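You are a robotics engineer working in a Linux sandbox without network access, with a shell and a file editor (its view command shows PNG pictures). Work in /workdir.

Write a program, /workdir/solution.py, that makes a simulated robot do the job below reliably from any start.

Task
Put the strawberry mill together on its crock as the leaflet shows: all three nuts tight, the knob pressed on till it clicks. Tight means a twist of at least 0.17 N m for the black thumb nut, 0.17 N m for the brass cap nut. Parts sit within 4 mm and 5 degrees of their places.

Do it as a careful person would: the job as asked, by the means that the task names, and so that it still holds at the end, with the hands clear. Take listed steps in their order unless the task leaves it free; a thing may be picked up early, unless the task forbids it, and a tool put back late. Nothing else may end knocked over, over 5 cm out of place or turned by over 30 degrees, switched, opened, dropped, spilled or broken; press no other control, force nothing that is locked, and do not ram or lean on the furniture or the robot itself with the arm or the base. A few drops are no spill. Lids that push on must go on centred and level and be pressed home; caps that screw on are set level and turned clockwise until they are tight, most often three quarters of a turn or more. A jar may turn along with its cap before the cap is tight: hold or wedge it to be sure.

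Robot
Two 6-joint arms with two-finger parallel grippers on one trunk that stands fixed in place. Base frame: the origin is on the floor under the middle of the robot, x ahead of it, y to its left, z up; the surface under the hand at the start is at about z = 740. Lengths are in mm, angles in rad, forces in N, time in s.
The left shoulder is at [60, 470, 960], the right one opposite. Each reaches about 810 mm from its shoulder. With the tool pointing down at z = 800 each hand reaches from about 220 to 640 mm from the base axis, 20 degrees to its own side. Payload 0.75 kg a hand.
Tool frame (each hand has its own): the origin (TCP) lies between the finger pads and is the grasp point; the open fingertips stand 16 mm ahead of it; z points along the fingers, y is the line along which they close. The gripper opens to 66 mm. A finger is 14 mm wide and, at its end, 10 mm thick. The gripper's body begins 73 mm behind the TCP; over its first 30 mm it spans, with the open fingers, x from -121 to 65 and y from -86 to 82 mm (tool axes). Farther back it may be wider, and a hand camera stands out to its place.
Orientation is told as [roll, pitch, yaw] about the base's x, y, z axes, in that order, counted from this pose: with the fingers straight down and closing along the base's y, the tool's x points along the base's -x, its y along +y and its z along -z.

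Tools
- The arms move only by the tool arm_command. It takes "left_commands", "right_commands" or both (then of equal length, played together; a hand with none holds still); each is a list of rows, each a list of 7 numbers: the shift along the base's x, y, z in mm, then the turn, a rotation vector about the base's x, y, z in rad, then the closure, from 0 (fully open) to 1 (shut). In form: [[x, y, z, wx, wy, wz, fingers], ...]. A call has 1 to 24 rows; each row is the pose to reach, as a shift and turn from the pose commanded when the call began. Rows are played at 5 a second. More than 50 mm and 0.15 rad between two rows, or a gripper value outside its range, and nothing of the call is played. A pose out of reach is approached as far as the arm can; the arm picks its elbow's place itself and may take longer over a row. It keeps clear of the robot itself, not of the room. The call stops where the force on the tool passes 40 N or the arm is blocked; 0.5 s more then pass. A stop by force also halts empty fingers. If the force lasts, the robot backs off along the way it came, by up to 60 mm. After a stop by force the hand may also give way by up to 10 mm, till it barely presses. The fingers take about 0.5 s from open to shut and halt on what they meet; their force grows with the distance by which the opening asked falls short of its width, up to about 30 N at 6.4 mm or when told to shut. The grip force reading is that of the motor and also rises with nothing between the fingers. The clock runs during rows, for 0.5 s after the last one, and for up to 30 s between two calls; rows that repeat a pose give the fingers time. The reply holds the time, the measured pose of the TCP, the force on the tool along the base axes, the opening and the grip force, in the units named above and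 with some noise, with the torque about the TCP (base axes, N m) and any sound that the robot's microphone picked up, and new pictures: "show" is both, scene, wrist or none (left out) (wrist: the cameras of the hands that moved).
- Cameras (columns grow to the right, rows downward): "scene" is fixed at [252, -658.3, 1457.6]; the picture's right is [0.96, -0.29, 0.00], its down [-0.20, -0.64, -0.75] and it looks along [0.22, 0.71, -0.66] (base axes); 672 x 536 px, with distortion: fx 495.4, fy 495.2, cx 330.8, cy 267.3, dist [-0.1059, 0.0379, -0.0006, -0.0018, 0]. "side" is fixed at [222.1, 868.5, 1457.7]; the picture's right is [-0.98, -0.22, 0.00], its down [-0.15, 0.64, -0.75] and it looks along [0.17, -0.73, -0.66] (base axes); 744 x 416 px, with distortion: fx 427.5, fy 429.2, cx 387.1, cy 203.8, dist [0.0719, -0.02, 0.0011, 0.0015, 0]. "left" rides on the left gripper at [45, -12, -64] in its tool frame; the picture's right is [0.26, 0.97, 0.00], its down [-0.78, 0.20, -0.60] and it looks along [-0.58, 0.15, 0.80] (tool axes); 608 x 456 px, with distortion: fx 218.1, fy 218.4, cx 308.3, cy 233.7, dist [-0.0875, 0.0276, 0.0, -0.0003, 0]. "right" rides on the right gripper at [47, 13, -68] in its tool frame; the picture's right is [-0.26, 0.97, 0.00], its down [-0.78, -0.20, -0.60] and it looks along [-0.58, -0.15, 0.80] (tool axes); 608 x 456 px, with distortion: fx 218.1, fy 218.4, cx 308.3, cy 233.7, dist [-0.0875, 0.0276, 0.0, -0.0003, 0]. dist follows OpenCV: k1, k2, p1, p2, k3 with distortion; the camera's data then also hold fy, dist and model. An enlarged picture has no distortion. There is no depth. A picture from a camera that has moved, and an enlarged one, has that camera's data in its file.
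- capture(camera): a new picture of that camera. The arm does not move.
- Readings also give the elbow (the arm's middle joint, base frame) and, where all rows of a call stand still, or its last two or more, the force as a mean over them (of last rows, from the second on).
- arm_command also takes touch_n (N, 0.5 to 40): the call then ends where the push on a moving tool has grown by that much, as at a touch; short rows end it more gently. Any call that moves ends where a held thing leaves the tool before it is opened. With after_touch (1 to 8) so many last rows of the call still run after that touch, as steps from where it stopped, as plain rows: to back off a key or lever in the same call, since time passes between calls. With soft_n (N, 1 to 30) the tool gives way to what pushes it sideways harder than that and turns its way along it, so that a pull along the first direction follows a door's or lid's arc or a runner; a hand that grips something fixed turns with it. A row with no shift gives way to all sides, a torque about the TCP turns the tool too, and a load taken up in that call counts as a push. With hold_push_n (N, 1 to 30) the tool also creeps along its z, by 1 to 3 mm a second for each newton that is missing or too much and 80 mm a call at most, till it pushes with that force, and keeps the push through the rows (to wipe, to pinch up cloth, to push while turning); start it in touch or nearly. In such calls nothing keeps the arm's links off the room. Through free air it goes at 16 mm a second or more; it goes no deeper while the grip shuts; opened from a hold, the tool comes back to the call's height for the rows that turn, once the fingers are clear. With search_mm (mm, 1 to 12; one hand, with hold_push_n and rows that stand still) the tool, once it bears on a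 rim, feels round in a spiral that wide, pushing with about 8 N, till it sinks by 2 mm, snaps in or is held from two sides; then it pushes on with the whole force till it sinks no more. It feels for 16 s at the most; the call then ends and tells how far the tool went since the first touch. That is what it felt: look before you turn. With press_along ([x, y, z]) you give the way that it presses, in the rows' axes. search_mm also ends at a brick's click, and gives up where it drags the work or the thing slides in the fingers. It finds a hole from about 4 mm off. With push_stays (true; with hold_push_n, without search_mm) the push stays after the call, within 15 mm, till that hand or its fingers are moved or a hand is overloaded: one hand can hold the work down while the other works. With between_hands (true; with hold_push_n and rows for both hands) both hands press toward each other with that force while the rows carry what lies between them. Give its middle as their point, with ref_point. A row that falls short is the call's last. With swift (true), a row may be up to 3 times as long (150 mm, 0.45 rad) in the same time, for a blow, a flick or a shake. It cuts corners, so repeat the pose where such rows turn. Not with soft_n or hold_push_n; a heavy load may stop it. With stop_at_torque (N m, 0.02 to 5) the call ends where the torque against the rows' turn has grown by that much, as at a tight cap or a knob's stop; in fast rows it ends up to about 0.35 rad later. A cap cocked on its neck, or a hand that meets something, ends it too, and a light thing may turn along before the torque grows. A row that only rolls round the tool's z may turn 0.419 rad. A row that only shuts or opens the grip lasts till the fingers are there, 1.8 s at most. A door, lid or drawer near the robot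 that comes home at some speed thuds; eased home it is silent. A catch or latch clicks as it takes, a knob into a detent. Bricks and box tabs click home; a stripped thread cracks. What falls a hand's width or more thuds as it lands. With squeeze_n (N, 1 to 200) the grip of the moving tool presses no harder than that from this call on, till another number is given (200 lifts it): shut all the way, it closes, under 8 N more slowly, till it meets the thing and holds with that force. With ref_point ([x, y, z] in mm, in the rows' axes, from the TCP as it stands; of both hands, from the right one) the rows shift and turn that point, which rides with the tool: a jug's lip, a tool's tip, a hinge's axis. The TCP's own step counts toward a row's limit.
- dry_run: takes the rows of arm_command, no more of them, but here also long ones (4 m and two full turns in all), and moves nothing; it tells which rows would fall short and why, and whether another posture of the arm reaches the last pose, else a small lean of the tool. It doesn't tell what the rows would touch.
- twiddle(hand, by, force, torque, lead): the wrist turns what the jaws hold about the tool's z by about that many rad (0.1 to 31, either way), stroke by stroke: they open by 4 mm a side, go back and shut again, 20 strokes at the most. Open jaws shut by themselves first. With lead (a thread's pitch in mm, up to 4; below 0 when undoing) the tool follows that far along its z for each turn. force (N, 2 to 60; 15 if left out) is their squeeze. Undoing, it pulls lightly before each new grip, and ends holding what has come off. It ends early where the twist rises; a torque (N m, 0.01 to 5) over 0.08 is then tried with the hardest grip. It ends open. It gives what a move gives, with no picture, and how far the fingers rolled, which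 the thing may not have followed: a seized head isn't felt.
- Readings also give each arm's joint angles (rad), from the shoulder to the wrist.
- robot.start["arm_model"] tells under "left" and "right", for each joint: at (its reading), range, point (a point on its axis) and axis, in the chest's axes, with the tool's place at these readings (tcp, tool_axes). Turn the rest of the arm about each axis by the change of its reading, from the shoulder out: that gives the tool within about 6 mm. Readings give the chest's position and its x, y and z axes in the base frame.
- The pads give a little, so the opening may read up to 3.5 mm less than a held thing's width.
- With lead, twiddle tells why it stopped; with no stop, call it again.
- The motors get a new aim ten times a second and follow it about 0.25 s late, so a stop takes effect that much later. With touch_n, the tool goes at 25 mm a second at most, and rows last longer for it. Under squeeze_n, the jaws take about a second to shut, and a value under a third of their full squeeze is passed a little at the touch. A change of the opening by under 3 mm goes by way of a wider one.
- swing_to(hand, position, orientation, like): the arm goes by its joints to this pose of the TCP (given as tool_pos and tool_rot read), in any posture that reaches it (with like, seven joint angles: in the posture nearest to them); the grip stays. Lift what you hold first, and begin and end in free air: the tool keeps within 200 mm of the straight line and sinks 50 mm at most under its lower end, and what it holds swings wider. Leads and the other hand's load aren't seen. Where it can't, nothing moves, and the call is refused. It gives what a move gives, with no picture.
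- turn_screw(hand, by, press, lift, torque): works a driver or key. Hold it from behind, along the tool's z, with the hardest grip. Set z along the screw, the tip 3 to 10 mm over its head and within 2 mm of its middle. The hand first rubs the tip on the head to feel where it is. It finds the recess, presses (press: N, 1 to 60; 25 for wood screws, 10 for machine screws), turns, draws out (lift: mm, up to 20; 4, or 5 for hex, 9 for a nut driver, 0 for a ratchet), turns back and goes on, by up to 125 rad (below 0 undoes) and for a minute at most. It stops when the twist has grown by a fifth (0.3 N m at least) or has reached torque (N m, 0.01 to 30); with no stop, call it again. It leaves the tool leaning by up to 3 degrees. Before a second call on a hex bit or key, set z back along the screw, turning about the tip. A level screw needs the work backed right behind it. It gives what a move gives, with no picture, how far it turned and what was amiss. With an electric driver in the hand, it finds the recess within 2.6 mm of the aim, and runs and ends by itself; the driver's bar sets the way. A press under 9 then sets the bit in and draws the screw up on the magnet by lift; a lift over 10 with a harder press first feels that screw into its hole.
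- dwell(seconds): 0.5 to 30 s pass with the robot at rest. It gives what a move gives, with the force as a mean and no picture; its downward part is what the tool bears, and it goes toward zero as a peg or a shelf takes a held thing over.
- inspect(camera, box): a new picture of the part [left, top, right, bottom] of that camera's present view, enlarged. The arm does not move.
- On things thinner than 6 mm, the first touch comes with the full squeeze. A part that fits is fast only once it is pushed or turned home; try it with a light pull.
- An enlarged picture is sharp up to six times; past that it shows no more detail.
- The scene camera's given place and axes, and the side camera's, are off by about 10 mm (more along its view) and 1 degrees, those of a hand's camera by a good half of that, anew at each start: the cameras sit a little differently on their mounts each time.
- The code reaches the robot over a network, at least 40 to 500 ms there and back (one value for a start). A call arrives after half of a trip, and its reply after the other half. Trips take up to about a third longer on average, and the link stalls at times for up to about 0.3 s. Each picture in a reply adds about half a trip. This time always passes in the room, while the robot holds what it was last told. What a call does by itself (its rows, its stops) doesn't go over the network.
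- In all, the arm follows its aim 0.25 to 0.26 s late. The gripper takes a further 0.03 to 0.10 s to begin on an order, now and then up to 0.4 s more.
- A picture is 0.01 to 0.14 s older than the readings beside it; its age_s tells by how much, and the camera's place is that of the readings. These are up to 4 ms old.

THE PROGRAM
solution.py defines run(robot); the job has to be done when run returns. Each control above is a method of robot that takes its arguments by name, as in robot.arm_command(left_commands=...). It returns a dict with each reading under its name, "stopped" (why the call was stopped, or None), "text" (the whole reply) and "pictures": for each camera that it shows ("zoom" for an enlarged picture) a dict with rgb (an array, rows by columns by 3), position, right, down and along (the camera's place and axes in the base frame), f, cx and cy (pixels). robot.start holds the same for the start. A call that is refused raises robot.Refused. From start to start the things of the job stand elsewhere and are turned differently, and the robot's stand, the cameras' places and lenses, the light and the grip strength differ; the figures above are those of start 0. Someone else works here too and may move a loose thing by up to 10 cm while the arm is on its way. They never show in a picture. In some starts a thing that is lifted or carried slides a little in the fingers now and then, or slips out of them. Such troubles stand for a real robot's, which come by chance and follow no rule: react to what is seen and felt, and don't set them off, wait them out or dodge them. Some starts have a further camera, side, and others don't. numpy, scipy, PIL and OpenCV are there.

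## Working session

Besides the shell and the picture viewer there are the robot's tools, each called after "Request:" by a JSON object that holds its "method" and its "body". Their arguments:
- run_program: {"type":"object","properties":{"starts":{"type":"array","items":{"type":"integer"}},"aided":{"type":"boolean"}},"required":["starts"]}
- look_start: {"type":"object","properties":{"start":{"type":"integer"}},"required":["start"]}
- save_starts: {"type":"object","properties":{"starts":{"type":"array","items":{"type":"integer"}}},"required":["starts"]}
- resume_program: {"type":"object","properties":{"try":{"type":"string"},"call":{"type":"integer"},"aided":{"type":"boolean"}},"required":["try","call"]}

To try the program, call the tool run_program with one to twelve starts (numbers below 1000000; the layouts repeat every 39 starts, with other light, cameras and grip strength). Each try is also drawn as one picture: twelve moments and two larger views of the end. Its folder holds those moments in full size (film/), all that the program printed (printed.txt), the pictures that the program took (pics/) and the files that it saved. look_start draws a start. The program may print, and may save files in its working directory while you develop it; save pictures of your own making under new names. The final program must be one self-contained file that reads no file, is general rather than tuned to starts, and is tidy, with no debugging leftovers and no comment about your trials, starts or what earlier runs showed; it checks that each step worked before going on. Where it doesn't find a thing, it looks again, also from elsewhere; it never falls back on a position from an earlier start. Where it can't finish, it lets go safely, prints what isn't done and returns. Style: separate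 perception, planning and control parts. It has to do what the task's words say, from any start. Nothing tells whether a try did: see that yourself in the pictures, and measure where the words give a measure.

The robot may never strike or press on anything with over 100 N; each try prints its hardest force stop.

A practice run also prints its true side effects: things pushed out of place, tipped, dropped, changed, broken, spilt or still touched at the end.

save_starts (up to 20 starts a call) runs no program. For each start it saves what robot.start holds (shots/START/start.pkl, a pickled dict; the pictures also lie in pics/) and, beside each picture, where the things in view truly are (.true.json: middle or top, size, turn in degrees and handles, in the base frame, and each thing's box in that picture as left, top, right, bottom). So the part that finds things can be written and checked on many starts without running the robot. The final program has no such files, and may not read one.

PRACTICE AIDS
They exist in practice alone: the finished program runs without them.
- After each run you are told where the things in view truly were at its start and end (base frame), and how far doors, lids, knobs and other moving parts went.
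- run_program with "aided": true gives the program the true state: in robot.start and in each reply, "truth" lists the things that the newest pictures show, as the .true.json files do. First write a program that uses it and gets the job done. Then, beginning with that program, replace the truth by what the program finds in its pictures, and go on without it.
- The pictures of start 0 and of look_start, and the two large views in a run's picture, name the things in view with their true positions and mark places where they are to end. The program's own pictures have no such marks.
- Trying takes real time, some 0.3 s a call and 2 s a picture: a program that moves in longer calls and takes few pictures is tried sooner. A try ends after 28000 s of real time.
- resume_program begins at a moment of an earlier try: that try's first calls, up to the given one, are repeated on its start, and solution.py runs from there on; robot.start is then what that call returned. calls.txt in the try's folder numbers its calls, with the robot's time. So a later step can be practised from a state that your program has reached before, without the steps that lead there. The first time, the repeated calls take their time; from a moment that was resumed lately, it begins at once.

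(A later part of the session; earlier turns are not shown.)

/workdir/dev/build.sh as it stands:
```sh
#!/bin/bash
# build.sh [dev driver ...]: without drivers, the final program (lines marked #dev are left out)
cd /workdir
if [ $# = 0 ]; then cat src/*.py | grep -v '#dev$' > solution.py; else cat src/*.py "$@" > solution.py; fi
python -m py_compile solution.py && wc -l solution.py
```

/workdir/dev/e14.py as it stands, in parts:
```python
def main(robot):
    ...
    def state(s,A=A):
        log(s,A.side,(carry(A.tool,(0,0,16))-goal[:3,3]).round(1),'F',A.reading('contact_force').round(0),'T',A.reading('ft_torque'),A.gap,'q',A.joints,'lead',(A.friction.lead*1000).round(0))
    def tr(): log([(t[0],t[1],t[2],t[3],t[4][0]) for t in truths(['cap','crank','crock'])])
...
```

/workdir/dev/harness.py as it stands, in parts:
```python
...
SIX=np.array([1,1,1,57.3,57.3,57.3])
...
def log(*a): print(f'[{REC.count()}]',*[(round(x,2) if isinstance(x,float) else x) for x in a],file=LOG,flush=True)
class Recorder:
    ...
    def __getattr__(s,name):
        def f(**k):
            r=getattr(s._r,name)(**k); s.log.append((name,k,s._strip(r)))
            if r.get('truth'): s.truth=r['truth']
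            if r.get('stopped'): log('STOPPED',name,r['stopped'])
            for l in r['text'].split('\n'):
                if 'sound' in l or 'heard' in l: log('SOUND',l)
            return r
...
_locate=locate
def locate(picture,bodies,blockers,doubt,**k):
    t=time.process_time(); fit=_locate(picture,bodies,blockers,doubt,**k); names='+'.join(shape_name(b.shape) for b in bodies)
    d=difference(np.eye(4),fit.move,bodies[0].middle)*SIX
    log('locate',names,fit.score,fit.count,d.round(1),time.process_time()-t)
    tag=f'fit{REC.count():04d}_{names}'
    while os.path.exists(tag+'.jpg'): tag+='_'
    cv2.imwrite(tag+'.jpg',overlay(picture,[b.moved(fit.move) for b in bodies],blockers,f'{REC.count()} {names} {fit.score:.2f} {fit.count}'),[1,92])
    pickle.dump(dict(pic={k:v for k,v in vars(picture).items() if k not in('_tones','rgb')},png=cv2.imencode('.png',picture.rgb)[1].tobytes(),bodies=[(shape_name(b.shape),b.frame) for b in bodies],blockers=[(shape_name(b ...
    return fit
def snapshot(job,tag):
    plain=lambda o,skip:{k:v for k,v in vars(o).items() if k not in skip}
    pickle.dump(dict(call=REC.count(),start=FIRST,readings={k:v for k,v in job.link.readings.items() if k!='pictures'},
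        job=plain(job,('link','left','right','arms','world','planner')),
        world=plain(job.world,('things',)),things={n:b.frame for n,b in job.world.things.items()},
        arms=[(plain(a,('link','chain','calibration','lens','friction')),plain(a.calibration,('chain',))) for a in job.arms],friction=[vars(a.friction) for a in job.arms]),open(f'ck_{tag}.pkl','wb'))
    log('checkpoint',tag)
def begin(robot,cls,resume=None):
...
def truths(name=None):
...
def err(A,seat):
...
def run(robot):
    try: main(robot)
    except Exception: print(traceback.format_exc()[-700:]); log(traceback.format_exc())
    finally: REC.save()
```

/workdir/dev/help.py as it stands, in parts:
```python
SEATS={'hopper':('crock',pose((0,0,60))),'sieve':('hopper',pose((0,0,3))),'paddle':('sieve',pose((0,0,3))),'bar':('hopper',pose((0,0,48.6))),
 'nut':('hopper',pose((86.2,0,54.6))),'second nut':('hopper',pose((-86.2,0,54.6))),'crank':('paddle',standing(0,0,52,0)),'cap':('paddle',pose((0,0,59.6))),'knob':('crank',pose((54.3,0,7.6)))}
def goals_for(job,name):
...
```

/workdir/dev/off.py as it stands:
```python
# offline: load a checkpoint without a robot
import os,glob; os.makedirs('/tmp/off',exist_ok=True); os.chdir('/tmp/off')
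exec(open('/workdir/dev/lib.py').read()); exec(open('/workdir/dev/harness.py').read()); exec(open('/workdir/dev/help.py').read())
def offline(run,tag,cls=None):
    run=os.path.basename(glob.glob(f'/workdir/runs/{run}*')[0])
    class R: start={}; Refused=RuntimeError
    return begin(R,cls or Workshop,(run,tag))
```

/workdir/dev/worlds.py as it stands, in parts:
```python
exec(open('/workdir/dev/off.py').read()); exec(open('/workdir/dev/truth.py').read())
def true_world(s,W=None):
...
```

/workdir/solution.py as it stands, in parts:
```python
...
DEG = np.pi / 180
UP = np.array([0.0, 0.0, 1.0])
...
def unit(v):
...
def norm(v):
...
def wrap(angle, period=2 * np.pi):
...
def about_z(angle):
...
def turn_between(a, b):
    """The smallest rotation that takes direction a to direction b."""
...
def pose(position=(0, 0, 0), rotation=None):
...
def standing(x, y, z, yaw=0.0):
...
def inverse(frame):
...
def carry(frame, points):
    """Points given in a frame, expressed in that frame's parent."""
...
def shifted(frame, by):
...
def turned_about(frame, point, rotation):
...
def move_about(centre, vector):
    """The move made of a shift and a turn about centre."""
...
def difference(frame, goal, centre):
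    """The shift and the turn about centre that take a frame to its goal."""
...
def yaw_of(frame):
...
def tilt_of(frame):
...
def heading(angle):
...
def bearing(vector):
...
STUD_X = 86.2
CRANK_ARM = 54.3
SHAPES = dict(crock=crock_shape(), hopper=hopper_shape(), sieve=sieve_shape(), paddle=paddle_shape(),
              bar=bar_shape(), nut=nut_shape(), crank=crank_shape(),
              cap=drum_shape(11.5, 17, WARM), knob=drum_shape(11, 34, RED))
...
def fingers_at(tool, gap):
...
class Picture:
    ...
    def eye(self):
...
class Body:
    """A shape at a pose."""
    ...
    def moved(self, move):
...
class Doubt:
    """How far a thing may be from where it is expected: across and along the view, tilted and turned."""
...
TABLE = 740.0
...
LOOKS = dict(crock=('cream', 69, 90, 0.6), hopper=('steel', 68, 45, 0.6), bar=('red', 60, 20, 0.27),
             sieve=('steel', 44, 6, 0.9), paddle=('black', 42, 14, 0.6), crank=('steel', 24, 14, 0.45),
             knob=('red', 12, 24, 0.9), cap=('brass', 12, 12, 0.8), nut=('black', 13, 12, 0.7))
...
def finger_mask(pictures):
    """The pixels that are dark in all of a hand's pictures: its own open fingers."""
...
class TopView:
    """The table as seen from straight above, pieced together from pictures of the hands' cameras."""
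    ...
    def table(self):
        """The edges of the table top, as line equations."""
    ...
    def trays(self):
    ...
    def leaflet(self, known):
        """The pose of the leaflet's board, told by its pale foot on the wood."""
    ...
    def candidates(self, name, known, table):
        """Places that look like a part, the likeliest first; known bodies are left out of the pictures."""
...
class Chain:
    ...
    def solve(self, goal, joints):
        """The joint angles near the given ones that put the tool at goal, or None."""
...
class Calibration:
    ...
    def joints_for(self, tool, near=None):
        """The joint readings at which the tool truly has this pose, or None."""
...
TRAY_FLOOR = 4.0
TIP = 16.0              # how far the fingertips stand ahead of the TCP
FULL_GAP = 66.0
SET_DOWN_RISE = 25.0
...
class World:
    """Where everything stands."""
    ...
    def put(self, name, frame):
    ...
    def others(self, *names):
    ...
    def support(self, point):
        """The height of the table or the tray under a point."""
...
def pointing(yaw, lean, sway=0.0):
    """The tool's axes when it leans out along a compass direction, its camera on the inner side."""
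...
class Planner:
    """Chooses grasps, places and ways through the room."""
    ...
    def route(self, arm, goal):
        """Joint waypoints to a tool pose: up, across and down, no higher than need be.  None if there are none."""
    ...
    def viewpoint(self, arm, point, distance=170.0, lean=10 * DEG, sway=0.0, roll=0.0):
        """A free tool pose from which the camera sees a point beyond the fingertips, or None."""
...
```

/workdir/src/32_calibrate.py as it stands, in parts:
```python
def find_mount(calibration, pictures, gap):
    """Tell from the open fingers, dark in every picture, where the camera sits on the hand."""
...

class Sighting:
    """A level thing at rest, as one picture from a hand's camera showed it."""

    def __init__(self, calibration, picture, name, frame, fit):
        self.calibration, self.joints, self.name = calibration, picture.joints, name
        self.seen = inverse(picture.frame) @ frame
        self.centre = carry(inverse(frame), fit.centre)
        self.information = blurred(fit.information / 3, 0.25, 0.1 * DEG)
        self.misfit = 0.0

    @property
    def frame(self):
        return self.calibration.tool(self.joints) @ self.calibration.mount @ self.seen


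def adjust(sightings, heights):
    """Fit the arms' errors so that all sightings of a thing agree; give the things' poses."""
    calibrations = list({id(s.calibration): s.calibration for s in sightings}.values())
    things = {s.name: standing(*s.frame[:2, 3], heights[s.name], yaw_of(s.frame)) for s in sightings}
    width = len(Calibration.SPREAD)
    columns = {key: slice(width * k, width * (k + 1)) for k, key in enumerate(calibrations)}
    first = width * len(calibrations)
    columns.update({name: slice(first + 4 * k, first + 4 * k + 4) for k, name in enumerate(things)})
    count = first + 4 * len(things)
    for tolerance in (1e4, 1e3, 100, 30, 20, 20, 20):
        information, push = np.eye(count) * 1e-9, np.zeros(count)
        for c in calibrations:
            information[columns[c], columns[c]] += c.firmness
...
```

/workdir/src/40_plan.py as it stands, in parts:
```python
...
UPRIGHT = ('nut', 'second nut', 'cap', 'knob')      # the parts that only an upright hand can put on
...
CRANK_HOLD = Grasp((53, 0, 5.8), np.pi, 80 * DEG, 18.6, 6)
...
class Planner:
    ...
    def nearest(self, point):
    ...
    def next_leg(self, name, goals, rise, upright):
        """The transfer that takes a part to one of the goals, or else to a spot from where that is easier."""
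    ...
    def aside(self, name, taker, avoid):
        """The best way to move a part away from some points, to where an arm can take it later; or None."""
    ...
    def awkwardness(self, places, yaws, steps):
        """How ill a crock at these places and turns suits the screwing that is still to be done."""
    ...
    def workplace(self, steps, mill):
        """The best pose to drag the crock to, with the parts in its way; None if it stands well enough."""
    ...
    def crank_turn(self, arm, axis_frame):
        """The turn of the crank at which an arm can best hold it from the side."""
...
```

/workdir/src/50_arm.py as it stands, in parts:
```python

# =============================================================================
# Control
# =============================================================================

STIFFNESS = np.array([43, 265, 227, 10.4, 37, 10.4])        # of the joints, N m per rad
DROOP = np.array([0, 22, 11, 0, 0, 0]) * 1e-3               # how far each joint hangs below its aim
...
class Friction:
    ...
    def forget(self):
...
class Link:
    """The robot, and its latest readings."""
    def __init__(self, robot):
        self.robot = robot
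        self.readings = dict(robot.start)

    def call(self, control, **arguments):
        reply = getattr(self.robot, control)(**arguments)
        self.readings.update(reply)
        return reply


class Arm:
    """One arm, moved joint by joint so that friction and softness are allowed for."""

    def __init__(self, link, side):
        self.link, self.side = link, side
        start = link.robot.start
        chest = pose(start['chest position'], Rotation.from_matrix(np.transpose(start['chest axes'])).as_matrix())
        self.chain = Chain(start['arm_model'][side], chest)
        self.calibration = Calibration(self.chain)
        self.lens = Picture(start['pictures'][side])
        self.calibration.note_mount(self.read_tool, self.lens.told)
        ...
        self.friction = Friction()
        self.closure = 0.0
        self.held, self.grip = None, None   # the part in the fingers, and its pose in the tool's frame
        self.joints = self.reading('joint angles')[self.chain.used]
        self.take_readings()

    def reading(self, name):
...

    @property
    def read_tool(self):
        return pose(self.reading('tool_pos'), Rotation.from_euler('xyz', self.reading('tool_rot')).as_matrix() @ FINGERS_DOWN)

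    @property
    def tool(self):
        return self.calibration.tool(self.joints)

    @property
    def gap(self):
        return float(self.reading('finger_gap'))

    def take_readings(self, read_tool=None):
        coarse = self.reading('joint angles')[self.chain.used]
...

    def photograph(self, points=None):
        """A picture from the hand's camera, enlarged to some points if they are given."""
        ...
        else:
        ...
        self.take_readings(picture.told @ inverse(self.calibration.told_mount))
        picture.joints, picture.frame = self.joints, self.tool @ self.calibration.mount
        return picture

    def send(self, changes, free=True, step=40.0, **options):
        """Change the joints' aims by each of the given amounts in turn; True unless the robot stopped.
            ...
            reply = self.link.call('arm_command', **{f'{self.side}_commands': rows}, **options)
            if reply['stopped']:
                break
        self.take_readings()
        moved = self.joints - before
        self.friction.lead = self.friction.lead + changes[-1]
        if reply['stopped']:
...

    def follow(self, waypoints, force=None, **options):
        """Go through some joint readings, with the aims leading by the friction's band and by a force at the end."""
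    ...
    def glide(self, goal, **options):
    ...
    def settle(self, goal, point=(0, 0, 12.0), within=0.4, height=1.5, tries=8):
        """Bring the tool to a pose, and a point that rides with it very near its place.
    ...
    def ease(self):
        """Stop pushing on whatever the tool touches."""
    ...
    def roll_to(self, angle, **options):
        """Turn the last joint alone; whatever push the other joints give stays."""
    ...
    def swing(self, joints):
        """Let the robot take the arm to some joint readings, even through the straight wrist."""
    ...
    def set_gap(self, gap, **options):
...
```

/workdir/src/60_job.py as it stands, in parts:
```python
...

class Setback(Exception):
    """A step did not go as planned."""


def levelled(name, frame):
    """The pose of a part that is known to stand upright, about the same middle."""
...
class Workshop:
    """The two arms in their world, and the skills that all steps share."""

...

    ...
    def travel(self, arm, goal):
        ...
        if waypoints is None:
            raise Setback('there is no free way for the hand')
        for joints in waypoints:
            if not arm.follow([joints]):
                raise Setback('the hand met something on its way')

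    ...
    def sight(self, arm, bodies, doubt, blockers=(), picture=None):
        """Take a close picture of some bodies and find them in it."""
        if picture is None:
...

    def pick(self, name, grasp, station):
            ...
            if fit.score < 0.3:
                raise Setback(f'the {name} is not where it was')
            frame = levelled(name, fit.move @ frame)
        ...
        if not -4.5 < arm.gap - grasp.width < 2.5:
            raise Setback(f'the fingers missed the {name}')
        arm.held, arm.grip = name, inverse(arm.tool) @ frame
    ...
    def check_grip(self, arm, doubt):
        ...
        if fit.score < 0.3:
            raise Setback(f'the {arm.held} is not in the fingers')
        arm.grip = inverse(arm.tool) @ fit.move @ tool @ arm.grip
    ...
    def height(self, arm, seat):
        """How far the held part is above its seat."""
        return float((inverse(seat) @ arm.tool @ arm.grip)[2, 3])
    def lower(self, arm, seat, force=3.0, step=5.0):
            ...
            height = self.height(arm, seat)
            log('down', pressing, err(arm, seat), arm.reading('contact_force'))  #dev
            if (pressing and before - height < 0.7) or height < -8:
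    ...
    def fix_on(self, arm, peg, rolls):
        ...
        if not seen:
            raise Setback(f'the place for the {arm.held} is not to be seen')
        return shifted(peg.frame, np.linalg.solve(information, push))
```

```bash
cd /workdir; python - <<'E'
def sub(f,a,b,n=1):
    s=open(f).read(); assert a in s,(f,a); open(f,'w').write(s.replace(a,b) if n==0 else s.replace(a,b,n))
f='src/50_arm.py'
sub(f,'''STIFFNESS = ''','''class Setback(Exception):
    """A step did not go as planned."""


STIFFNESS = ''')
sub(f,'''# =============================================================================

class Setback''','''# =============================================================================


class Setback''') if 0 else None
sub(f,'''        self.readings = dict(robot.start)

    def call(self, control, **arguments):
        reply = getattr(self.robot, control)(**arguments)
        self.readings.update(reply)
''','''        self.readings = dict(robot.start)
        self.clicks = 0

    def call(self, control, **arguments):
        try:
            reply = getattr(self.robot, control)(**arguments)
        except self.robot.Refused as refusal:
            raise Setback(f'the robot refused a move ({refusal})') from refusal
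        self.readings.update(reply)
        self.clicks += 'click' in reply['text']
''')
sub(f,'''        picture.joints, picture.frame = self.joints, self.tool @ self.calibration.mount
''','''        picture.side, picture.joints, picture.frame = self.side, self.joints, self.tool @ self.calibration.mount
''')
sub(f,'''        if reply['stopped']:
            self.friction.forget()
        elif free:''','''        if reply['stopped']:
            self.friction.forget()
            if self.held and 'left the tool' in reply['stopped']:
                raise Setback(f'the {self.held} slipped out of the fingers')
        elif free:''')
sub(f,'''    def take_readings(''','''    @property
    def load(self):
        """The pose of the held part."""
        return self.tool @ self.grip

    @property
    def twist(self):
        """The clockwise torque that the last joint gives beyond its friction, in N m."""
        return float((-self.friction.lead[5] - self.friction.band[5]) * STIFFNESS[5])

    def take_readings(''')
sub(f,"        self.closure = 0.0\n","        self.closure = 0.0\n        self.clear_view = None              # the pixels that the open fingers leave free\n")
sub('src/32_calibrate.py','''class Sighting:
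    """A level thing at rest, as one picture from a hand's camera showed it."""

    def __init__(self, calibration, picture, name, frame, fit):
        self.calibration, self.joints, self.name = calibration, picture.joints, name
        self.seen = inverse(picture.frame) @ frame''','''class Sighting:
    """A level thing at rest, as one picture from a hand's camera showed it.  Its label changes when it is moved."""

    def __init__(self, calibration, label, height, frame, fit):
        self.calibration, self.joints, self.label, self.height = calibration, fit.picture.joints, label, height
        self.seen = inverse(fit.picture.frame) @ frame''')
s=open('src/32_calibrate.py').read()
s=s.replace("def adjust(sightings, heights):","def adjust(sightings):").replace('''    things = {s.name: standing(*s.frame[:2, 3], heights[s.name], yaw_of(s.frame)) for s in sightings}
''','''    heights = {s.label: s.height for s in sightings}
    things = {s.label: standing(*s.frame[:2, 3], s.height, yaw_of(s.frame)) for s in sightings}
''').replace("s.name","s.label")
i=s.index("def adjust"); s=s[:i]+s[i:].replace("name","label")
open('src/32_calibrate.py','w').write(s)
E
cat > src/60_skills.py <<'E'


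# =============================================================================
# Skills: moving, looking and holding
# =============================================================================

GOOD_FIT, POOR_FIT = 0.45, 0.28


def levelled(name, frame):
    """The pose of a part with a slight tilt taken out, about the same middle."""
    if tilt_of(frame) > (5 if name in ('crank', 'bar', 'hopper') else 8) * DEG:
        return frame
    return turned_about(frame, carry(frame, SHAPES[name].middle), turn_between(frame[:3, 2], UP))


class Workshop:
    """The two arms in their world, and the skills that all steps share."""

    def __init__(self, robot):
        self.link = Link(robot)
        self.arms = [Arm(self.link, side) for side in ('left', 'right')]
        self.world = World()
        self.planner = Planner(self.world, self.arms)
        self.mill = ['crock']   # the parts that have been put together
        self.missing = {}       # parts that are not where they were, with the last place at which they were seen

    def other(self, arm):
        return self.arms[arm is self.arms[0]]

    def travel(self, arm, goal):
        if goal[:3, 3] is not None and arm.shoulder[1] * (goal[1, 3] - arm.shoulder[1] / 2) < 0:
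            self.park(self.other(arm))
        waypoints = self.planner.route(arm, goal)
        if waypoints is None:
            raise Setback('there is no free way for the hand')
        for joints in waypoints:
            if not arm.follow([joints]):
                raise Setback('the hand met something on its way')

    def park(self, arm):
        outward = 0.1 * np.sign(arm.shoulder[1])
        rest = pose(arm.shoulder + 260 * heading(outward) + 50 * UP, pointing(outward, 0.1))
        if arm.joints[4] < 0:
            joints = arm.calibration.joints_for(rest)
            arm.follow([joints * (1, 1, 1, 0, 0, 0) - (0, 0, 0, 0, 0.4, 0)])
            arm.swing(joints)
        if norm(arm.tool[:3, 3] - rest[:3, 3]) > 40:
            self.travel(arm, rest)

    def sight(self, arm, bodies, doubt, blockers=(), picture=None):
        """Take a close picture of some bodies and find them in it."""
        if picture is None:
            points = np.vstack([carry(b.frame, b.shape.edges[::5, :3]) for b in bodies])
            if doubt.yaw > 1 and bodies[0].shape.period:
                middle = bodies[0].middle if doubt.pivot is None else doubt.pivot
                points = np.vstack([(points - middle) @ about_z(k) + middle for k in range(6)])
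            picture = arm.photograph(np.vstack([points + way for way in np.vstack([np.eye(3), -np.eye(3)]) * doubt.shift]))
        fit = locate(picture, bodies, fingers_at(arm.tool, arm.gap) + list(blockers), doubt)
        fit.picture = picture
        return fit

    def in_view(self, arm, *without):
        """What may hide something from an arm's camera, apart from its fingers."""
        held = [Body(SHAPES[arm.held], arm.load)] if arm.held else []
        return held + [self.world.things[name] for name in self.mill if name not in without and name in self.world.things]

    def lose(self, name):
        self.missing[name] = self.world.frame(name)[:3, 3]
        raise Setback(f'the {name} is not where it was')

    def look_at_mill(self, arm, doubt):
        """Bring the mill's pose up to date; give the move."""
        names = [name for name in self.mill if name in ('hopper', 'sieve', 'bar')] or ['crock']
        bodies, blockers = [self.world.things[name] for name in names], self.in_view(arm, *names)
        fit = self.sight(arm, bodies, doubt, blockers)
        if fit.score < POOR_FIT + 0.05:
            fit = max(fit, self.sight(arm, bodies, Doubt(25, 8, 1.5 * DEG, 12 * DEG), blockers), key=lambda f: f.score)
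        if fit.score < POOR_FIT:
            self.lose('crock')
        self.world.move(self.mill, fit.move)
        return fit.move

    def close_in(self, name, grasp, station):
        """Bring the open fingers round a part, steering by pictures."""
        arm = station.arm
        self.park(self.other(arm))
        arm.set_gap(station.opening)
        self.travel(arm, station.above)
        for doubt, back in ((Doubt(14, 7, 3 * DEG, 6 * DEG), 14), (Doubt(4, 3, 1.5 * DEG, 2 * DEG), 0)):
            if name == 'crock':
                self.look_at_mill(arm, doubt)
            else:
                fit = self.sight(arm, [self.world.things[name]], doubt, self.in_view(arm))
                if fit.score < (GOOD_FIT - 0.07 if back else POOR_FIT):
                    self.lose(name)
                self.world.put(name, levelled(name, fit.move @ self.world.frame(name)))
            goal = self.world.frame(name) @ grasp.tool @ pose((0, 0, -back))
            arm.settle(goal, within=1.5 if back else 0.8, height=3 if back else 1.0)
            log('at', back, (difference(arm.tool, goal, goal[:3, 3]) * SIX).round(1))  #dev
        arm.set_gap(0)
        log('shut', arm.gap, grasp.width)  #dev
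        if not -4.5 < arm.gap - grasp.width < 3:
            arm.set_gap(station.opening)
            arm.glide(station.above, step=15)
            self.lose(name)

    def pick(self, transfer):
        arm, name = transfer.arm, transfer.name
        self.close_in(name, transfer.grasp, transfer.pick)
        arm.held, arm.grip = name, inverse(arm.tool) @ self.world.things.pop(name).frame
        arm.glide(shifted(arm.tool, 25 * UP), step=15)
        self.check_grip(arm, Doubt(4, 3, 5 * DEG, 5 * DEG))

    def check_grip(self, arm, doubt):
        """See how the held part sits in the fingers."""
        tool, held = arm.tool, Body(SHAPES[arm.held], arm.load)
        fit = self.sight(arm, [held], doubt)
        if fit.score < 0.4:
            fit = max(fit, self.sight(arm, [held], Doubt(15, 10, 20 * DEG, 8 * DEG)), key=lambda f: f.score)
        if fit.score < POOR_FIT or arm.gap < 2:
            raise Setback(f'the {arm.held} is not in the fingers')
        arm.grip = inverse(arm.tool) @ fit.move @ tool @ arm.grip
        log('grip', arm.gap, arm.grip[:3, 3], (arm.load[:2, 2] / DEG).round(1))  #dev

    def height(self, arm, seat):
        """How far the held part is above its seat."""
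        return float((inverse(seat) @ arm.load)[2, 3])

    def hover(self, arm, seat, height, within):
        arm.settle(seat @ pose((0, 0, height)) @ inverse(arm.grip), arm.grip[:3, 3], within)
        log('hover', err(arm, seat))  #dev

    def lower(self, arm, seat, force=3.0, step=5.0, depth=6.0):
        """Lower the held part towards its seat till it rests on something; give its height."""
        pressing = False
        while True:
            before = self.height(arm, seat)
            goal = seat @ pose((0, 0, before - (1.5 if pressing else step))) @ inverse(arm.grip)
            arm.glide(goal, step=8, free=False, force=-force * UP if pressing else None)
            height = self.height(arm, seat)
            log('down', pressing, err(arm, seat), arm.reading('contact_force').round())  #dev
            if (pressing and before - height < 0.7) or height < -depth:
                return height
            pressing = before - height < step / 2

    def set_down(self, arm, goal, opening):
        self.travel(arm, shifted(goal, SET_DOWN_RISE * UP) @ inverse(arm.grip))
        self.check_grip(arm, Doubt(4, 3, 5 * DEG, 5 * DEG))
        arm.glide(shifted(goal, 5 * UP) @ inverse(arm.grip), step=12)
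        self.lower(arm, goal, 1.5)
        self.release(arm, opening, levelled(arm.held, arm.load))

    def release(self, arm, opening, frame):
        arm.ease()
        self.world.put(arm.held, frame)
        arm.held = None
        arm.set_gap(opening)
        arm.glide(shifted(arm.tool, 12 * UP) @ pose((0, 0, -20)), step=15)

    def shift(self, transfer):
        """Move a part to another place on the table."""
        log('shift', transfer.name, transfer.arm.side, transfer.cost, transfer.goal[:3, 3])  #dev
        self.pick(transfer)
        self.set_down(transfer.arm, transfer.goal, transfer.place.opening)

    def drag(self, plan):
        """Drag the crock, with what is on it, by one of its ears."""
        arm = plan.arm
        self.close_in('crock', plan.grasp, plan.pick)
        start, hold = self.world.frame('crock'), arm.tool
        way = difference(start, plan.goal, start[:3, 3]) * (1, 1, 0, 0, 0, 1)
        count = int(max(norm(way[:2]) / 20, abs(way[5]) / 0.1)) + 1
        for share in [*np.linspace(0, 1, count + 1)[1:], 1, 1]:
            joints = arm.calibration.joints_for(move_about(start[:3, 3], share * way) @ hold, arm.joints)
            if joints is None or not arm.send([joints - arm.joints], free=False, step=10) or arm.gap < 35:
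                break
            log('drag', share, (difference(arm.tool, move_about(start[:3, 3], share * way) @ hold, arm.tool[:3, 3]) * SIX).round(1), arm.gap)  #dev
        arm.ease()
        end = arm.tool @ inverse(hold) @ start
        self.world.move(self.mill, standing(*end[:2, 3], start[2, 3], yaw_of(end)) @ inverse(start))
        arm.set_gap(FULL_GAP)
        arm.glide(arm.tool @ pose((0, 0, -50)), step=20)
        self.look_at_mill(arm, Doubt(25, 5, 1.5 * DEG, 20 * DEG))
E
rm src/60_job.py
cat > src/70_scout.py <<'E'


# =============================================================================
# Finding things
# =============================================================================

# Where a hand stops to survey the table: reach from its shoulder, turn towards the middle and lean, in degrees.
SURVEYS = (((300, 0, -10), (530, 15, 0), (530, 42, 0), (400, 45, -10), (300, 22, -10)),
           ((260, -20, -20), (500, -8, 10), (570, 25, 20), (560, 52, 20), (430, 62, -5), (380, 30, -15)))
# The things that the arms are calibrated on: their heights, and views as distance, lean, sway and roll.
CROCK_VIEWS = ((150, 10, 0, 0), (110, 25, 0, 70))
TRAY_VIEWS = ((190, 0, 0, 0), (150, 30, 0, 0), (130, 15, 15, 80), (130, 15, -15, -80), (120, 15, 0, 150))
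LANDMARKS = dict(crock=(TABLE, CROCK_VIEWS), hopper=(TABLE + TRAY_FLOOR, TRAY_VIEWS), bar=(TABLE + 16, TRAY_VIEWS))


class Scout(Workshop):
    """Calibrates the arms and keeps the world's picture true."""

    def __init__(self, robot):
        super().__init__(robot)
        self.pictures = []      # the latest survey
        self.calibrated = False

    def survey(self, stations):
        self.pictures = []
        for arm in self.arms:
            self.park(self.other(arm))
            arm.set_gap(FULL_GAP)
            for reach, inward, lean in stations:
                way = -np.sign(arm.shoulder[1]) * inward * DEG
                station = pose((*(arm.shoulder + reach * heading(way))[:2], TABLE + 270), pointing(way, lean * DEG))
                if self.planner.route(arm, station):
                    self.travel(arm, station)
                    self.pictures.append(arm.photograph())

    def top_view(self, pictures):
        for picture in pictures:
            arm = self.arms[picture.side == 'right']
            picture.frame, picture.free = arm.calibration.tool(picture.joints) @ arm.calibration.mount, arm.clear_view
        return TopView(pictures)

    def usable(self, arm):
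        """The survey's pictures that suit an arm: till both are calibrated, only its own."""
        return [p for p in self.pictures if self.calibrated or p.side == arm.side]

    def map_fixtures(self, pictures):
        view = self.top_view(pictures)
        self.world.table = view.table()
        if self.calibrated or 'leaflet' not in self.world.things:
            self.world.put('leaflet', view.leaflet(self.world.others('leaflet')))
        for name, frame in view.trays().items() if self.calibrated else ():
            self.world.put(name, frame)

    def view_from(self, arm, point, distance, lean=0, sway=0, roll=0):
        """Move a hand to where its camera sees a point; False if it can't."""
        tool = self.planner.viewpoint(arm, point, distance, lean * DEG, sway * DEG, roll * DEG)
        if tool is None or self.planner.route(arm, tool) is None:
            return False
        self.travel(arm, tool)
        return True

    def examine(self, arm, name, place):
        """Look closely at a place for a part.  If it is there, note its pose and give the fit."""
        world, shape = self.world, SHAPES[name]
        names = [n for n in self.mill if n in world.things] if name == 'crock' else []
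        rest = dict(crock=0, bar=8, crank=6).get(name, 0)
        height = world.support(place) + rest if self.calibrated else LANDMARKS[name][0]
        guess = pose((*(place - shape.middle)[:2], height))
        if not self.view_from(arm, carry(guess, shape.middle), 170 if name in LANDMARKS else 130, 10 * (name == 'crock')):
            return None
        doubt = Doubt(20, 10, dict(crank=40, bar=8, hopper=8).get(name, 3) * DEG, np.pi)
        if name in LANDMARKS:
            doubt = Doubt(35, 10, doubt.tilt, np.pi) if self.calibrated else Doubt(50, 20, 7 * DEG, np.pi)
        bodies = [Body(shape, guess)]
        if len(names) > 1:
            move = guess @ inverse(world.frame('crock'))
            bodies = [world.things[n].moved(move) for n in names if n in ('hopper', 'sieve', 'bar')]
        fit = self.sight(arm, bodies, doubt, [] if names else self.in_view(arm))
        fit.frame = fit.move @ guess
        taken = [b for n, b in world.things.items() if n not in (name, *names) and n in LOOKS or n == 'second nut' != name]
        if fit.score < GOOD_FIT - 0.08 * (name in LANDMARKS) or any(norm(b.middle - carry(fit.frame, shape.middle)) < 18 for b in taken):
            return None
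        frame = levelled(name, fit.frame)
        if names:
            old = world.frame('crock')
            yaw = yaw_of(old) + wrap(yaw_of(frame) - yaw_of(old), np.pi)
            world.move(names, standing(*frame[:2, 3], TABLE, yaw) @ inverse(old))
        else:
            world.put(name, frame)
        return fit

    def searches(self, name, arm):
        """Sets of pictures to search for a part, each with the number of places worth a closer look."""
        near = self.missing.get(name)
        if near is None:
            yield self.usable(arm), 1 if self.calibrated else 3
            near = self.missing.get(name)
        if near is not None:
            arm, pictures = arm or self.planner.nearest(near), []
            arm.set_gap(FULL_GAP)
            for along in (-70, 50):
                point = np.array([*near[:2], TABLE + 60 * (name == 'crock')]) + along * heading(bearing(near - arm.shoulder))
                if self.view_from(arm, point, 220):
                    pictures.append(arm.photograph())
            yield pictures, 2
        for stations in SURVEYS[::-1]:
            self.survey(stations)
            yield self.usable(arm), 4

    def find(self, name, arm=None, rounds=4):
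        """Search for a part: on the map, round its last place, then in new surveys.  Give the fit, or None."""
        world = self.world
        skipped = self.mill if name == 'crock' else [name]
        if name != 'crock':
            world.things.pop(name, None)
        look, lift = ('hopper', 60) if name == 'crock' and len(self.mill) > 1 else (name, 0)
        for pictures, count in itertools.islice(self.searches(name, arm), rounds):
            known = [body for other, body in world.things.items() if other not in skipped and 'tray' not in other]
            for place in self.top_view(pictures).candidates(look, known, world.table, lift)[:count] if pictures else ():
                fit = self.examine(arm or self.planner.nearest(place), name, place)
                if fit:
                    self.missing.pop(name, None)
                    return fit
                self.missing.setdefault(name, place)
        return None

    def calibrate(self):
        """Learn the arms' errors from views of the crock and of the large part on each arm's tray."""
        sightings, labels = [], {}
        for arm, own in zip(self.arms, ('hopper', 'bar')):
            pictures = self.usable(arm)
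            arm.clear_view = cv2.dilate(finger_mask(pictures), np.ones((15, 15), np.uint8)) == 0
            if not find_mount(arm.calibration, pictures, arm.gap):
                print(f'The {arm.side} camera does not show its fingers clearly.')
            self.map_fixtures(pictures)
            for name in ('crock', own):
                height, views = LANDMARKS[name]
                for distance, lean, sway, roll in views:
                    roll *= np.sign(arm.shoulder[1]) if name == 'crock' else 1
                    fit = None
                    if name in labels:
                        if not self.view_from(arm, self.world.things[name].middle, distance, lean, sway, roll):
                            continue
                        known = sum(s.calibration is arm.calibration for s in sightings) > 3
                        doubt = Doubt(20, 10, 3 * DEG, 4 * DEG) if known else Doubt(45, 20, 7 * DEG, 9 * DEG)
                        fit = self.sight(arm, [self.world.things[name]], doubt)
                        fit.frame = fit.move @ self.world.frame(name)
                        if fit.score < GOOD_FIT - 0.1:
                            self.missing[name], fit = self.world.frame(name)[:3, 3], None
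                    if fit is None:
                        fit = self.find(name, arm)
                        if fit is None:
                            raise Setback(f'the {name} is not to be found')
                        if name not in labels or norm(fit.frame[:2, 3] - places[labels[name]][:2, 3]) > 50:
                            labels[name] = (name, len(sightings))
                    sightings.append(Sighting(arm.calibration, labels[name], height, fit.frame, fit))
                    places = adjust(sightings)
                    for seen, label in labels.items():
                        self.world.put(seen, places[label])
            self.park(arm)
        self.calibrated = True
        log('misfits', [round(s.misfit) for s in sightings], labels)  #dev

    def explore(self, names):
        """Calibrate the arms and find the fixtures and the parts."""
        self.survey(SURVEYS[0])
        self.calibrate()
        self.map_fixtures(self.pictures)
        for name in names:
            self.find(name, rounds=3)
E
cat > src/80_assembly.py <<'E'


# =============================================================================
# The assembly
# =============================================================================

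class Seat:
    """Where a part belongs, and how it gets there."""

    def __init__(self, base, offset, turns, rise, align, force, slack):
        self.base, self.offset = base, offset   # the part that it sits on, and its place on that part
        self.turns = turns                      # in how many turns it fits
        self.rise, self.align = rise, align     # the heights at which it arrives and at which it is lined up
        self.force, self.slack = force, slack   # the push that takes it home, and how high it may then stand


SEATS = {'hopper': Seat('crock', (0, 0, 60), 2, 60, 10, 3, 3.0),
         'sieve': Seat('hopper', (0, 0, 3), 24, 62, 8, 3, 3.0),
         'paddle': Seat('sieve', (0, 0, 3), 24, 62, 21, 3, 3.5),
         'bar': Seat('hopper', (0, 0, 48.6), 2, 36, 25, 8, 3.0),
         'nut': Seat('hopper', (STUD_X, 0, 54.6), 24, 45, 11, 3, 6.8),
         'second nut': Seat('hopper', (-STUD_X, 0, 54.6), 24, 45, 11, 3, 6.8),
         'crank': Seat('paddle', (0, 0, 52), 6, 28, 11, 2, 3.0),
         'cap': Seat('paddle', (0, 0, 60), 24, 42, 11, 3, 6.2),
         'knob': Seat('crank', (CRANK_ARM, 0, 8), 24, 62, 22, 3, 14.0)}
SCREWS = ('nut', 'second nut', 'cap')
# Where to try next when a part does not go in: round the place that the pictures gave.
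PECKS = [(0, 0)] * 2 + [1.3 * heading(a)[:2] for a in np.arange(5) * 144 * DEG]
ROLL_LIMIT = 2.8
TIGHT = 0.26            # the twist that is aimed at, in N m
LEAST_TWIST = 0.19      # what will do where the fingers slip before that
MOST_SETBACKS = 6       # for one part


class Assembly(Scout):
    """The leaflet's steps."""

    def __init__(self, robot):
        super().__init__(robot)
        self.done = []

    @property
    def undone(self):
        return [name for name in SEATS if name not in self.done]

    def seats(self, name):
        seat = SEATS[name]
        return [self.world.frame(seat.base) @ standing(*seat.offset, 2 * np.pi * k / seat.turns) for k in range(seat.turns)]

    def seat_for(self, name, frame):
        """Of the part's seats, the one that is turned most like a pose."""
        best = max(self.seats(name), key=lambda seat: seat[:3, 0] @ frame[:3, 0])
        return best @ standing(0, 0, 0, yaw_of(inverse(best) @ frame)) if SEATS[name].turns > 6 else best

    def arrange(self):
        """Drag the crock to where an upright hand reaches all its threads."""
        for _ in range(4):
            plan = self.planner.workplace(self.undone, self.mill)
            if plan is None:
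                return
            goal, in_the_way = plan
            way = np.linspace(self.world.frame('crock')[:3, 3], goal[:3, 3], 10)
            for name in in_the_way:
                transfer = self.planner.aside(name, self.planner.nearest(goal[:3, 3]), way)
                if transfer:
                    self.shift(transfer)
            hold = self.planner.drag(goal, self.mill)
            if hold is None:
                raise Setback('the crock cannot be taken by an ear')
            self.drag(hold)

    def fetch(self, name):
        """Bring a part over its seat; give the last transfer."""
        seat = SEATS[name]
        for _ in range(4):
            seats = self.seats(name)
            transfer = self.planner.next_leg(name, seats, seat.rise, name in UPRIGHT)
            if transfer is None:
                break
            if any(transfer.goal is goal for goal in seats):
                log('fetch', name, transfer.arm.side, transfer.cost, transfer.grasp.lean / DEG, transfer.pick.opening, transfer.place.opening)  #dev
                self.pick(transfer)
                self.travel(transfer.arm, shifted(transfer.goal, seat.rise * UP) @ inverse(transfer.arm.grip))
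                return transfer
            self.shift(transfer)
        raise Setback(f'no hand can bring the {name} to the mill')

    def sight_point(self, arm, body, point, doubt, blockers):
        """Where a point of a body truly is, from two pictures taken with the hand rolled round."""
        information, push = np.diag(np.array([8, 8, 1.5]) ** -2.0), np.zeros(3)
        for roll in (-0.3, ROLL_LIMIT):
            arm.roll_to(roll)
            fit = self.sight(arm, [body], doubt, [Body(SHAPES[arm.held], arm.load), *blockers])
            if fit.score > 0.35:
                found = carry(fit.move, point)
                ray = unit(found - fit.picture.eye)
                across = (np.eye(3) - np.outer(ray, ray)) / 0.25 ** 2
                information, push = information + across, push + across @ (found - point)
        if not push.any():
            raise Setback(f'the place for the {arm.held} is not to be seen')
        log('sighted', np.linalg.solve(information, push))  #dev
        return point + np.linalg.solve(information, push)

    def look_at_paddle(self, arm):
        """See how the paddle is turned, and where its shaft stands."""
        fit = self.sight(arm, [self.world.things['paddle']], Doubt(4, 2, 0.4 * DEG, 12 * DEG), self.in_view(arm, 'paddle'))
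        if fit.score > POOR_FIT:
            self.world.move(['paddle'], fit.move)

    def line_up(self, arm, name):
        """Hold a part just over its seat; give the seat."""
        seat = SEATS[name]
        self.check_grip(arm, Doubt(4, 3, 5 * DEG, 5 * DEG))
        self.look_at_mill(arm, Doubt(10, 5, 1 * DEG, 3 * DEG))
        goal = self.seat_for(name, arm.load)
        if name in UPRIGHT:
            self.hover(arm, goal, seat.rise, 2)
            if name == 'knob':
                tip = carry(goal, (0, 0, 18))
                tip = self.sight_point(arm, self.world.things['crank'], tip, Doubt(5, 2, 1 * DEG, 6 * DEG), [self.world.things['cap']]) - tip
            else:
                peg = Body(SHAPES['thread' if name == 'cap' else 'stud'], goal)
                tip = self.sight_point(arm, peg, peg.middle, Doubt(5, 1), []) - peg.middle
            goal = standing(*(goal[:3, 3] + tip), yaw_of(arm.load))
            self.check_grip(arm, Doubt(3, 2, 2 * DEG, 2 * DEG))
            self.hover(arm, goal, seat.align + 1, 1)
            self.check_grip(arm, Doubt(3, 2, 2 * DEG, 2 * DEG))
            return goal
        if name == 'crank':
            self.look_at_paddle(arm)
        self.hover(arm, self.seat_for(name, arm.load), seat.align + (8 if name == 'crank' else 4), 1)
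        self.check_grip(arm, Doubt(3, 2, 2 * DEG, 2 * DEG))
        if name == 'crank':
            self.look_at_paddle(arm)
        else:
            self.look_at_mill(arm, Doubt(4, 3, 1 * DEG, 2 * DEG))
        return self.seat_for(name, arm.load)

    def catches(self, arm, goal, height):
        """Give a nut its first turn; True if it has taken the thread."""
        arm.roll_to(-ROLL_LIMIT, stop_at_torque=0.22)
        now = self.height(arm, goal)
        log('first turn', height, now, err(arm, goal))  #dev
        return now > 1 and (now < SEATS[arm.held].slack or 0.6 < height - now < 2)

    def put_on(self, name):
        """Fetch a part and set it in its place; give the arm.  A nut or the knob stays in the fingers."""
        seat, transfer = SEATS[name], self.fetch(name)
        arm = transfer.arm
        for peck in PECKS:
            goal = self.line_up(arm, name)
            aim = shifted(goal, (*peck, 0))
            self.hover(arm, aim, seat.align, 0.3 if name in (*SCREWS, 'crank') else 0.5)
            height = self.lower(arm, aim, seat.force, 4.0)
            log('lowered', name, height)  #dev
            if self.catches(arm, goal, height) if name in SCREWS else height < seat.slack:
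                break
            arm.ease()
            arm.glide(shifted(arm.tool, (seat.rise - self.height(arm, goal)) * UP), step=12)
        else:
            raise Setback(f'the {name} does not go in')
        self.mill.append(name)
        if name in UPRIGHT:
            self.world.put(name, arm.load)
            self.goal = goal
        else:
            self.release(arm, transfer.place.opening, goal)
            self.check_seated(arm, name)
        return arm

    def check_seated(self, arm, name):
        """Look whether a part sits as it should on the mill; if it doesn't, it counts as loose again."""
        world = self.world
        arm.set_gap(FULL_GAP) if name in ('hopper', 'bar', 'crank') else None
        self.view_from(arm, carry(world.frame('crock'), (0, 0, 110)), 95, 5)
        self.mill.remove(name)
        goal = world.frame(name)
        base = [n for n in self.mill if n == 'hopper'] or ['crock']
        around = self.sight(arm, [world.things[n] for n in base], Doubt(8, 5, 1 * DEG, 5 * DEG), self.in_view(arm, *base) + [world.things[name]])
        if around.score > POOR_FIT:
            world.move(self.mill + [name], around.move)
        goal = world.frame(name)
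        fit = self.sight(arm, [world.things[name]], Doubt(6, 6, 5 * DEG, (30 if name in ('paddle', 'crank') else 4) * DEG), self.in_view(arm), around.picture)
        off = inverse(goal) @ fit.move @ goal
        log('seated', name, around.score, fit.score, off[:3, 3], tilt_of(off) / DEG, yaw_of(off) / DEG, truths([name]))  #dev
        if fit.score < POOR_FIT:
            self.lose(name)
        if norm(off[:2, 3]) > 3.8 or abs(off[2, 3]) > 4.5 or tilt_of(off) > (10 if name == 'crank' else 4) * DEG:
            world.put(name, goal @ off)
            raise Setback(f'the {name} does not sit right')
        self.mill.append(name)
        if name == 'hopper':
            world.put(name, goal @ standing(*off[:2, 3], 0, yaw_of(off)))
        elif name in ('paddle', 'crank'):
            world.put(name, goal @ standing(0, 0, 0, yaw_of(off)))

    def over(self, arm, name, height):
        """The upright tool pose with the fingertips this high over a nut's foot."""
        return pose(self.world.frame(name)[:3, 3] + (height + TIP) * UP, turn_between(arm.tool[:3, 2], -UP) @ arm.tool[:3, :3])

    def let_go_of_nut(self, arm, name):
        arm.ease()
        arm.held = None
        arm.set_gap(39)
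        arm.glide(self.over(arm, name, 8))

    def take_nut(self, arm, name, roll):
        """Roll the open hand to an angle and shut it on a nut that is on its thread."""
        arm.roll_to(roll)
        fit = self.sight(arm, [self.world.things[name]], Doubt(6, 3, 1 * DEG))
        if fit.score < GOOD_FIT - 0.1:
            raise Setback(f'the {name} is not on its thread')
        self.world.put(name, levelled(name, fit.move @ self.world.frame(name)))
        log('nut at', (self.world.frame(name)[:3, 3] - self.seats(name)[0][:3, 3]).round(1), [t[1:] for t in truths([name.split()[-1]]) if t[4][1] > 800])  #dev
        arm.settle(self.over(arm, name, 6), within=1, height=1.5)
        arm.set_gap(0)
        if arm.gap < 18:
            raise Setback(f'the fingers missed the {name}')
        arm.follow([arm.joints], force=-3 * UP, free=False, step=8)

    def stroke(self, arm, end):
        """Turn a nut clockwise, as far as a roll angle; True if it got tight."""
        while arm.joints[5] > end + 0.1:
            ran_free = arm.roll_to(end, stop_at_torque=0.22)
            log('stroke', ran_free, arm.joints[5], arm.twist, arm.reading('ft_torque')[2])  #dev
            if ran_free and arm.twist < 0.12:
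                return False
            twists = []
            while arm.joints[5] > end - 0.15 and len(twists) < 12 and (len(twists) < 3 or twists[-1] > 0.1):
                arm.send([-0.03 * np.eye(6)[5]], free=False)
                twists.append(arm.twist)
                log('nudge', arm.joints[5], arm.twist, arm.reading('ft_torque')[2])  #dev
                if len(twists) > 1 and min(twists[-2:]) > TIGHT:
                    return True
            if len(twists) == 12 and np.median(twists[-6:]) > LEAST_TWIST:
                return True
        return False

    def screw_down(self, arm, name, low=-ROLL_LIMIT, high=ROLL_LIMIT):
        """Turn a nut stroke by stroke till it is tight.  The hand starts and ends open round it."""
        for _ in range(int(70 / (high - low))):
            self.take_nut(arm, name, high)
            tight = self.stroke(arm, low)
            self.let_go_of_nut(arm, name)
            if tight:
                return
        raise Setback(f'the {name} does not get tight')

    def look_at_crank(self, arm):
        """See which way the crank points."""
        world = self.world
        shaft = world.frame('cap')[:3, 3]
        crank = Body(SHAPES['crank'], standing(*shaft[:2], self.seats('crank')[0][2, 3], yaw_of(world.frame('crank'))))
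        fit = self.sight(arm, [crank], Doubt(3, 2, 3 * DEG, np.pi, crank.frame[:3, 3]), [world.things['cap']])
        if fit.score < POOR_FIT:
            return None
        turned = wrap(yaw_of(fit.move @ crank.frame) - yaw_of(world.frame('crank')))
        for name in ('paddle', 'crank'):
            world.put(name, world.frame(name) @ standing(0, 0, 0, turned))
        log('crank', fit.score, yaw_of(world.frame('crank')) / DEG, truths(['crank', 'cap']))  #dev
        return turned

    def point_crank(self, arm, yaw, follows):
        """Turn the cap clockwise till the crank, which goes along once the cap is down, points a certain way."""
        for _ in range(14):
            for roll in (ROLL_LIMIT, 0.5):
                arm.roll_to(roll)
                turned = self.look_at_crank(arm)
                if turned is not None:
                    break
            else:
                raise Setback('the crank is not to be seen')
            follows = follows or abs(turned) > 25 * DEG
            need = (yaw_of(self.world.frame('crank')) - yaw) % (2 * np.pi)
            if follows and abs(wrap(need)) < 7 * DEG:
                return
            self.take_nut(arm, 'cap', ROLL_LIMIT)
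            arm.roll_to(max(arm.joints[5] - (need if follows else 2 * np.pi), -ROLL_LIMIT), stop_at_torque=0.22)
            self.let_go_of_nut(arm, 'cap')
        raise Setback('the crank does not turn along with its cap')

    def hold_crank(self, arm):
        """Take the crank's end from the side.  Give the pose from which the hand came."""
        crank = self.world.things['crank']
        far = shifted(crank.frame @ CRANK_HOLD.tool @ pose((0, 0, -100)), 40 * UP)
        joints = arm.calibration.joints_for(far)
        if joints is None:
            raise Setback('the other hand cannot reach the crank')
        arm.set_gap(50)
        arm.swing(arm.joints * (1, 1, 1, 0, 0, 1) - (0, 0, 0, 0, 0.4, 0))
        arm.follow([joints])
        for back, up, doubt in ((60, 22, Doubt(16, 10, 3 * DEG, 6 * DEG)), (25, 6, Doubt(5, 3, 1 * DEG, 3 * DEG))):
            arm.settle(shifted(crank.frame @ CRANK_HOLD.tool @ pose((0, 0, -back)), up * UP), within=2, height=2)
            fit = self.sight(arm, [crank], doubt, self.in_view(arm, 'crank') + fingers_at(self.other(arm).tool, self.other(arm).gap))
            if fit.score > POOR_FIT:
                crank = crank.moved(fit.move)
        arm.settle(crank.frame @ CRANK_HOLD.tool, within=2, height=1.5)
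        arm.set_gap(0)
        log('holding', arm.gap)  #dev
        if abs(arm.gap - CRANK_HOLD.width) > 4:
            raise Setback('the other hand missed the crank')

    def leave_crank(self, arm):
        arm.ease()
        arm.set_gap(50)
        arm.glide(shifted(arm.tool @ pose((0, 0, -100)), 40 * UP), step=20)
        self.park(arm)

    def tighten_cap(self, arm):
        """Screw the cap down while the other hand holds the crank; then turn the crank over the bar."""
        holder = self.other(arm)
        yaw = self.planner.crank_turn(holder, self.world.frame('crank'))
        self.point_crank(arm, yaw, False)
        facing = wrap(arm.joints[5] + yaw - bearing(arm.tool[:3, 0]))
        middle = np.clip(facing, -ROLL_LIMIT, ROLL_LIMIT)
        arm.roll_to(middle)
        self.hold_crank(holder)
        self.screw_down(arm, 'cap', max(facing - 1.75, -ROLL_LIMIT), min(facing + 1.75, ROLL_LIMIT))
        arm.roll_to(middle)
        self.leave_crank(holder)
        bar = self.world.frame('bar')
        self.point_crank(arm, yaw_of(bar) + np.pi * (bar[:3, 0] @ (arm.shoulder - bar[:3, 3]) < 0), True)

    def press_knob(self, arm):
        """Push the knob down its pin till it clicks."""
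        goal, clicks = self.goal, self.link.clicks
        for force in (6, 10, 14, 18, 22, 26, 30):
            arm.glide(goal @ pose((0, 0, self.height(arm, goal))) @ inverse(arm.grip), force=-force * UP, free=False, step=8)
            log('push', force, err(arm, goal), arm.reading('contact_force').round(), truths(['knob', 'crank']))  #dev
            if self.link.clicks > clicks:
                break
        self.release(arm, 40, goal)
        if self.link.clicks == clicks:
            raise Setback('the knob did not click')

    def fit(self, name):
        """One step of the leaflet."""
        for lost in sorted(self.missing, key=lambda n: n != 'crock'):
            if not self.find(lost, rounds=4 if lost in ('crock', name) else 1) and lost in ('crock', name):
                raise Setback(f'the {lost} is not to be found')
        if name not in self.world.things and not self.find(name):
            raise Setback(f'the {name} is not to be found')
        crock = self.world.frame('crock')
        if not self.done or self.planner.awkwardness(crock[:2, 3], yaw_of(crock), [name]) > 3.5:
            self.arrange()
            snapshot(self, 'towed_' + name[:3])  #dev
        arm = self.put_on(name)
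        snapshot(self, 'on_' + name[:3])  #dev
        if name in SCREWS:
            self.let_go_of_nut(arm, name)
            if name == 'cap':
                self.tighten_cap(arm)
            else:
                self.screw_down(arm, name)
            arm.glide(shifted(arm.tool, 35 * UP), step=15)
        elif name == 'knob':
            self.press_knob(arm)
        self.done.append(name)

    def build(self):
        self.explore(('sieve', 'paddle', 'knob', 'cap', 'nut', 'second nut', 'crank'))
        snapshot(self, 'map')  #dev
        self.proceed()

    def proceed(self):
        while self.undone:
            name = self.undone[0]
            try:
                self.fit(name)
                snapshot(self, name[:3])  #dev
            except Setback as setback:
                log('SETBACK', name, setback)  #dev
                self.setbacks = getattr(self, 'setbacks', 0) + 1
                if self.setbacks > 2 or name in self.mill or any(arm.held for arm in self.arms):
                    raise
        for arm in self.arms:
            self.park(arm)
E
python - <<'E'
s=open('/workdir/dev/harness.py').read()
s=s.replace("('link','left','right','arms','world','planner')","('link','arms','world','planner','pictures')")
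s=s.replace("fit=_locate(picture,bodies,blockers,doubt,**k)","fit=_locate(picture,bodies,blockers,doubt)")
s=s.replace("    log('checkpoint',tag)","    log('checkpoint',tag,'t',job.link.readings.get('time'),'cpu',round(time.process_time()))")
s=s.replace("if 'sound' in l or 'heard' in l","if 'sound' in l or 'heard' in l or 'click' in l or 'thud' in l")
s=s.replace("    except Exception: print(traceback.format_exc()[-700:]); log(traceback.format_exc())","    except Exception: print(REC.count(),traceback.format_exc().strip().split('\\n')[-1][:200]); log(traceback.format_exc())")
open('/workdir/dev/harness.py','w').write(s)
s=open('/workdir/src/60_skills.py').read()
s=s.replace("if goal[:3, 3] is not None and arm.shoulder[1]","if arm.shoulder[1]")
open('/workdir/src/60_skills.py','w').write(s)
s=open('/workdir/dev/off.py').read().replace("; exec(open('/workdir/dev/help.py').read())","").replace("cls or Workshop","cls or Assembly")
open('/workdir/dev/off.py','w').write(s)
E
cat > dev/main.py <<'E'
def main(robot):
    job=begin(robot,Assembly); job.build(); print('done',job.done,job.link.readings['time'])
E
dev/build.sh dev/harness.py dev/main.py; python -m pyflakes solution.py 2>/dev/null | head
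```

```text
2595 solution.py
```

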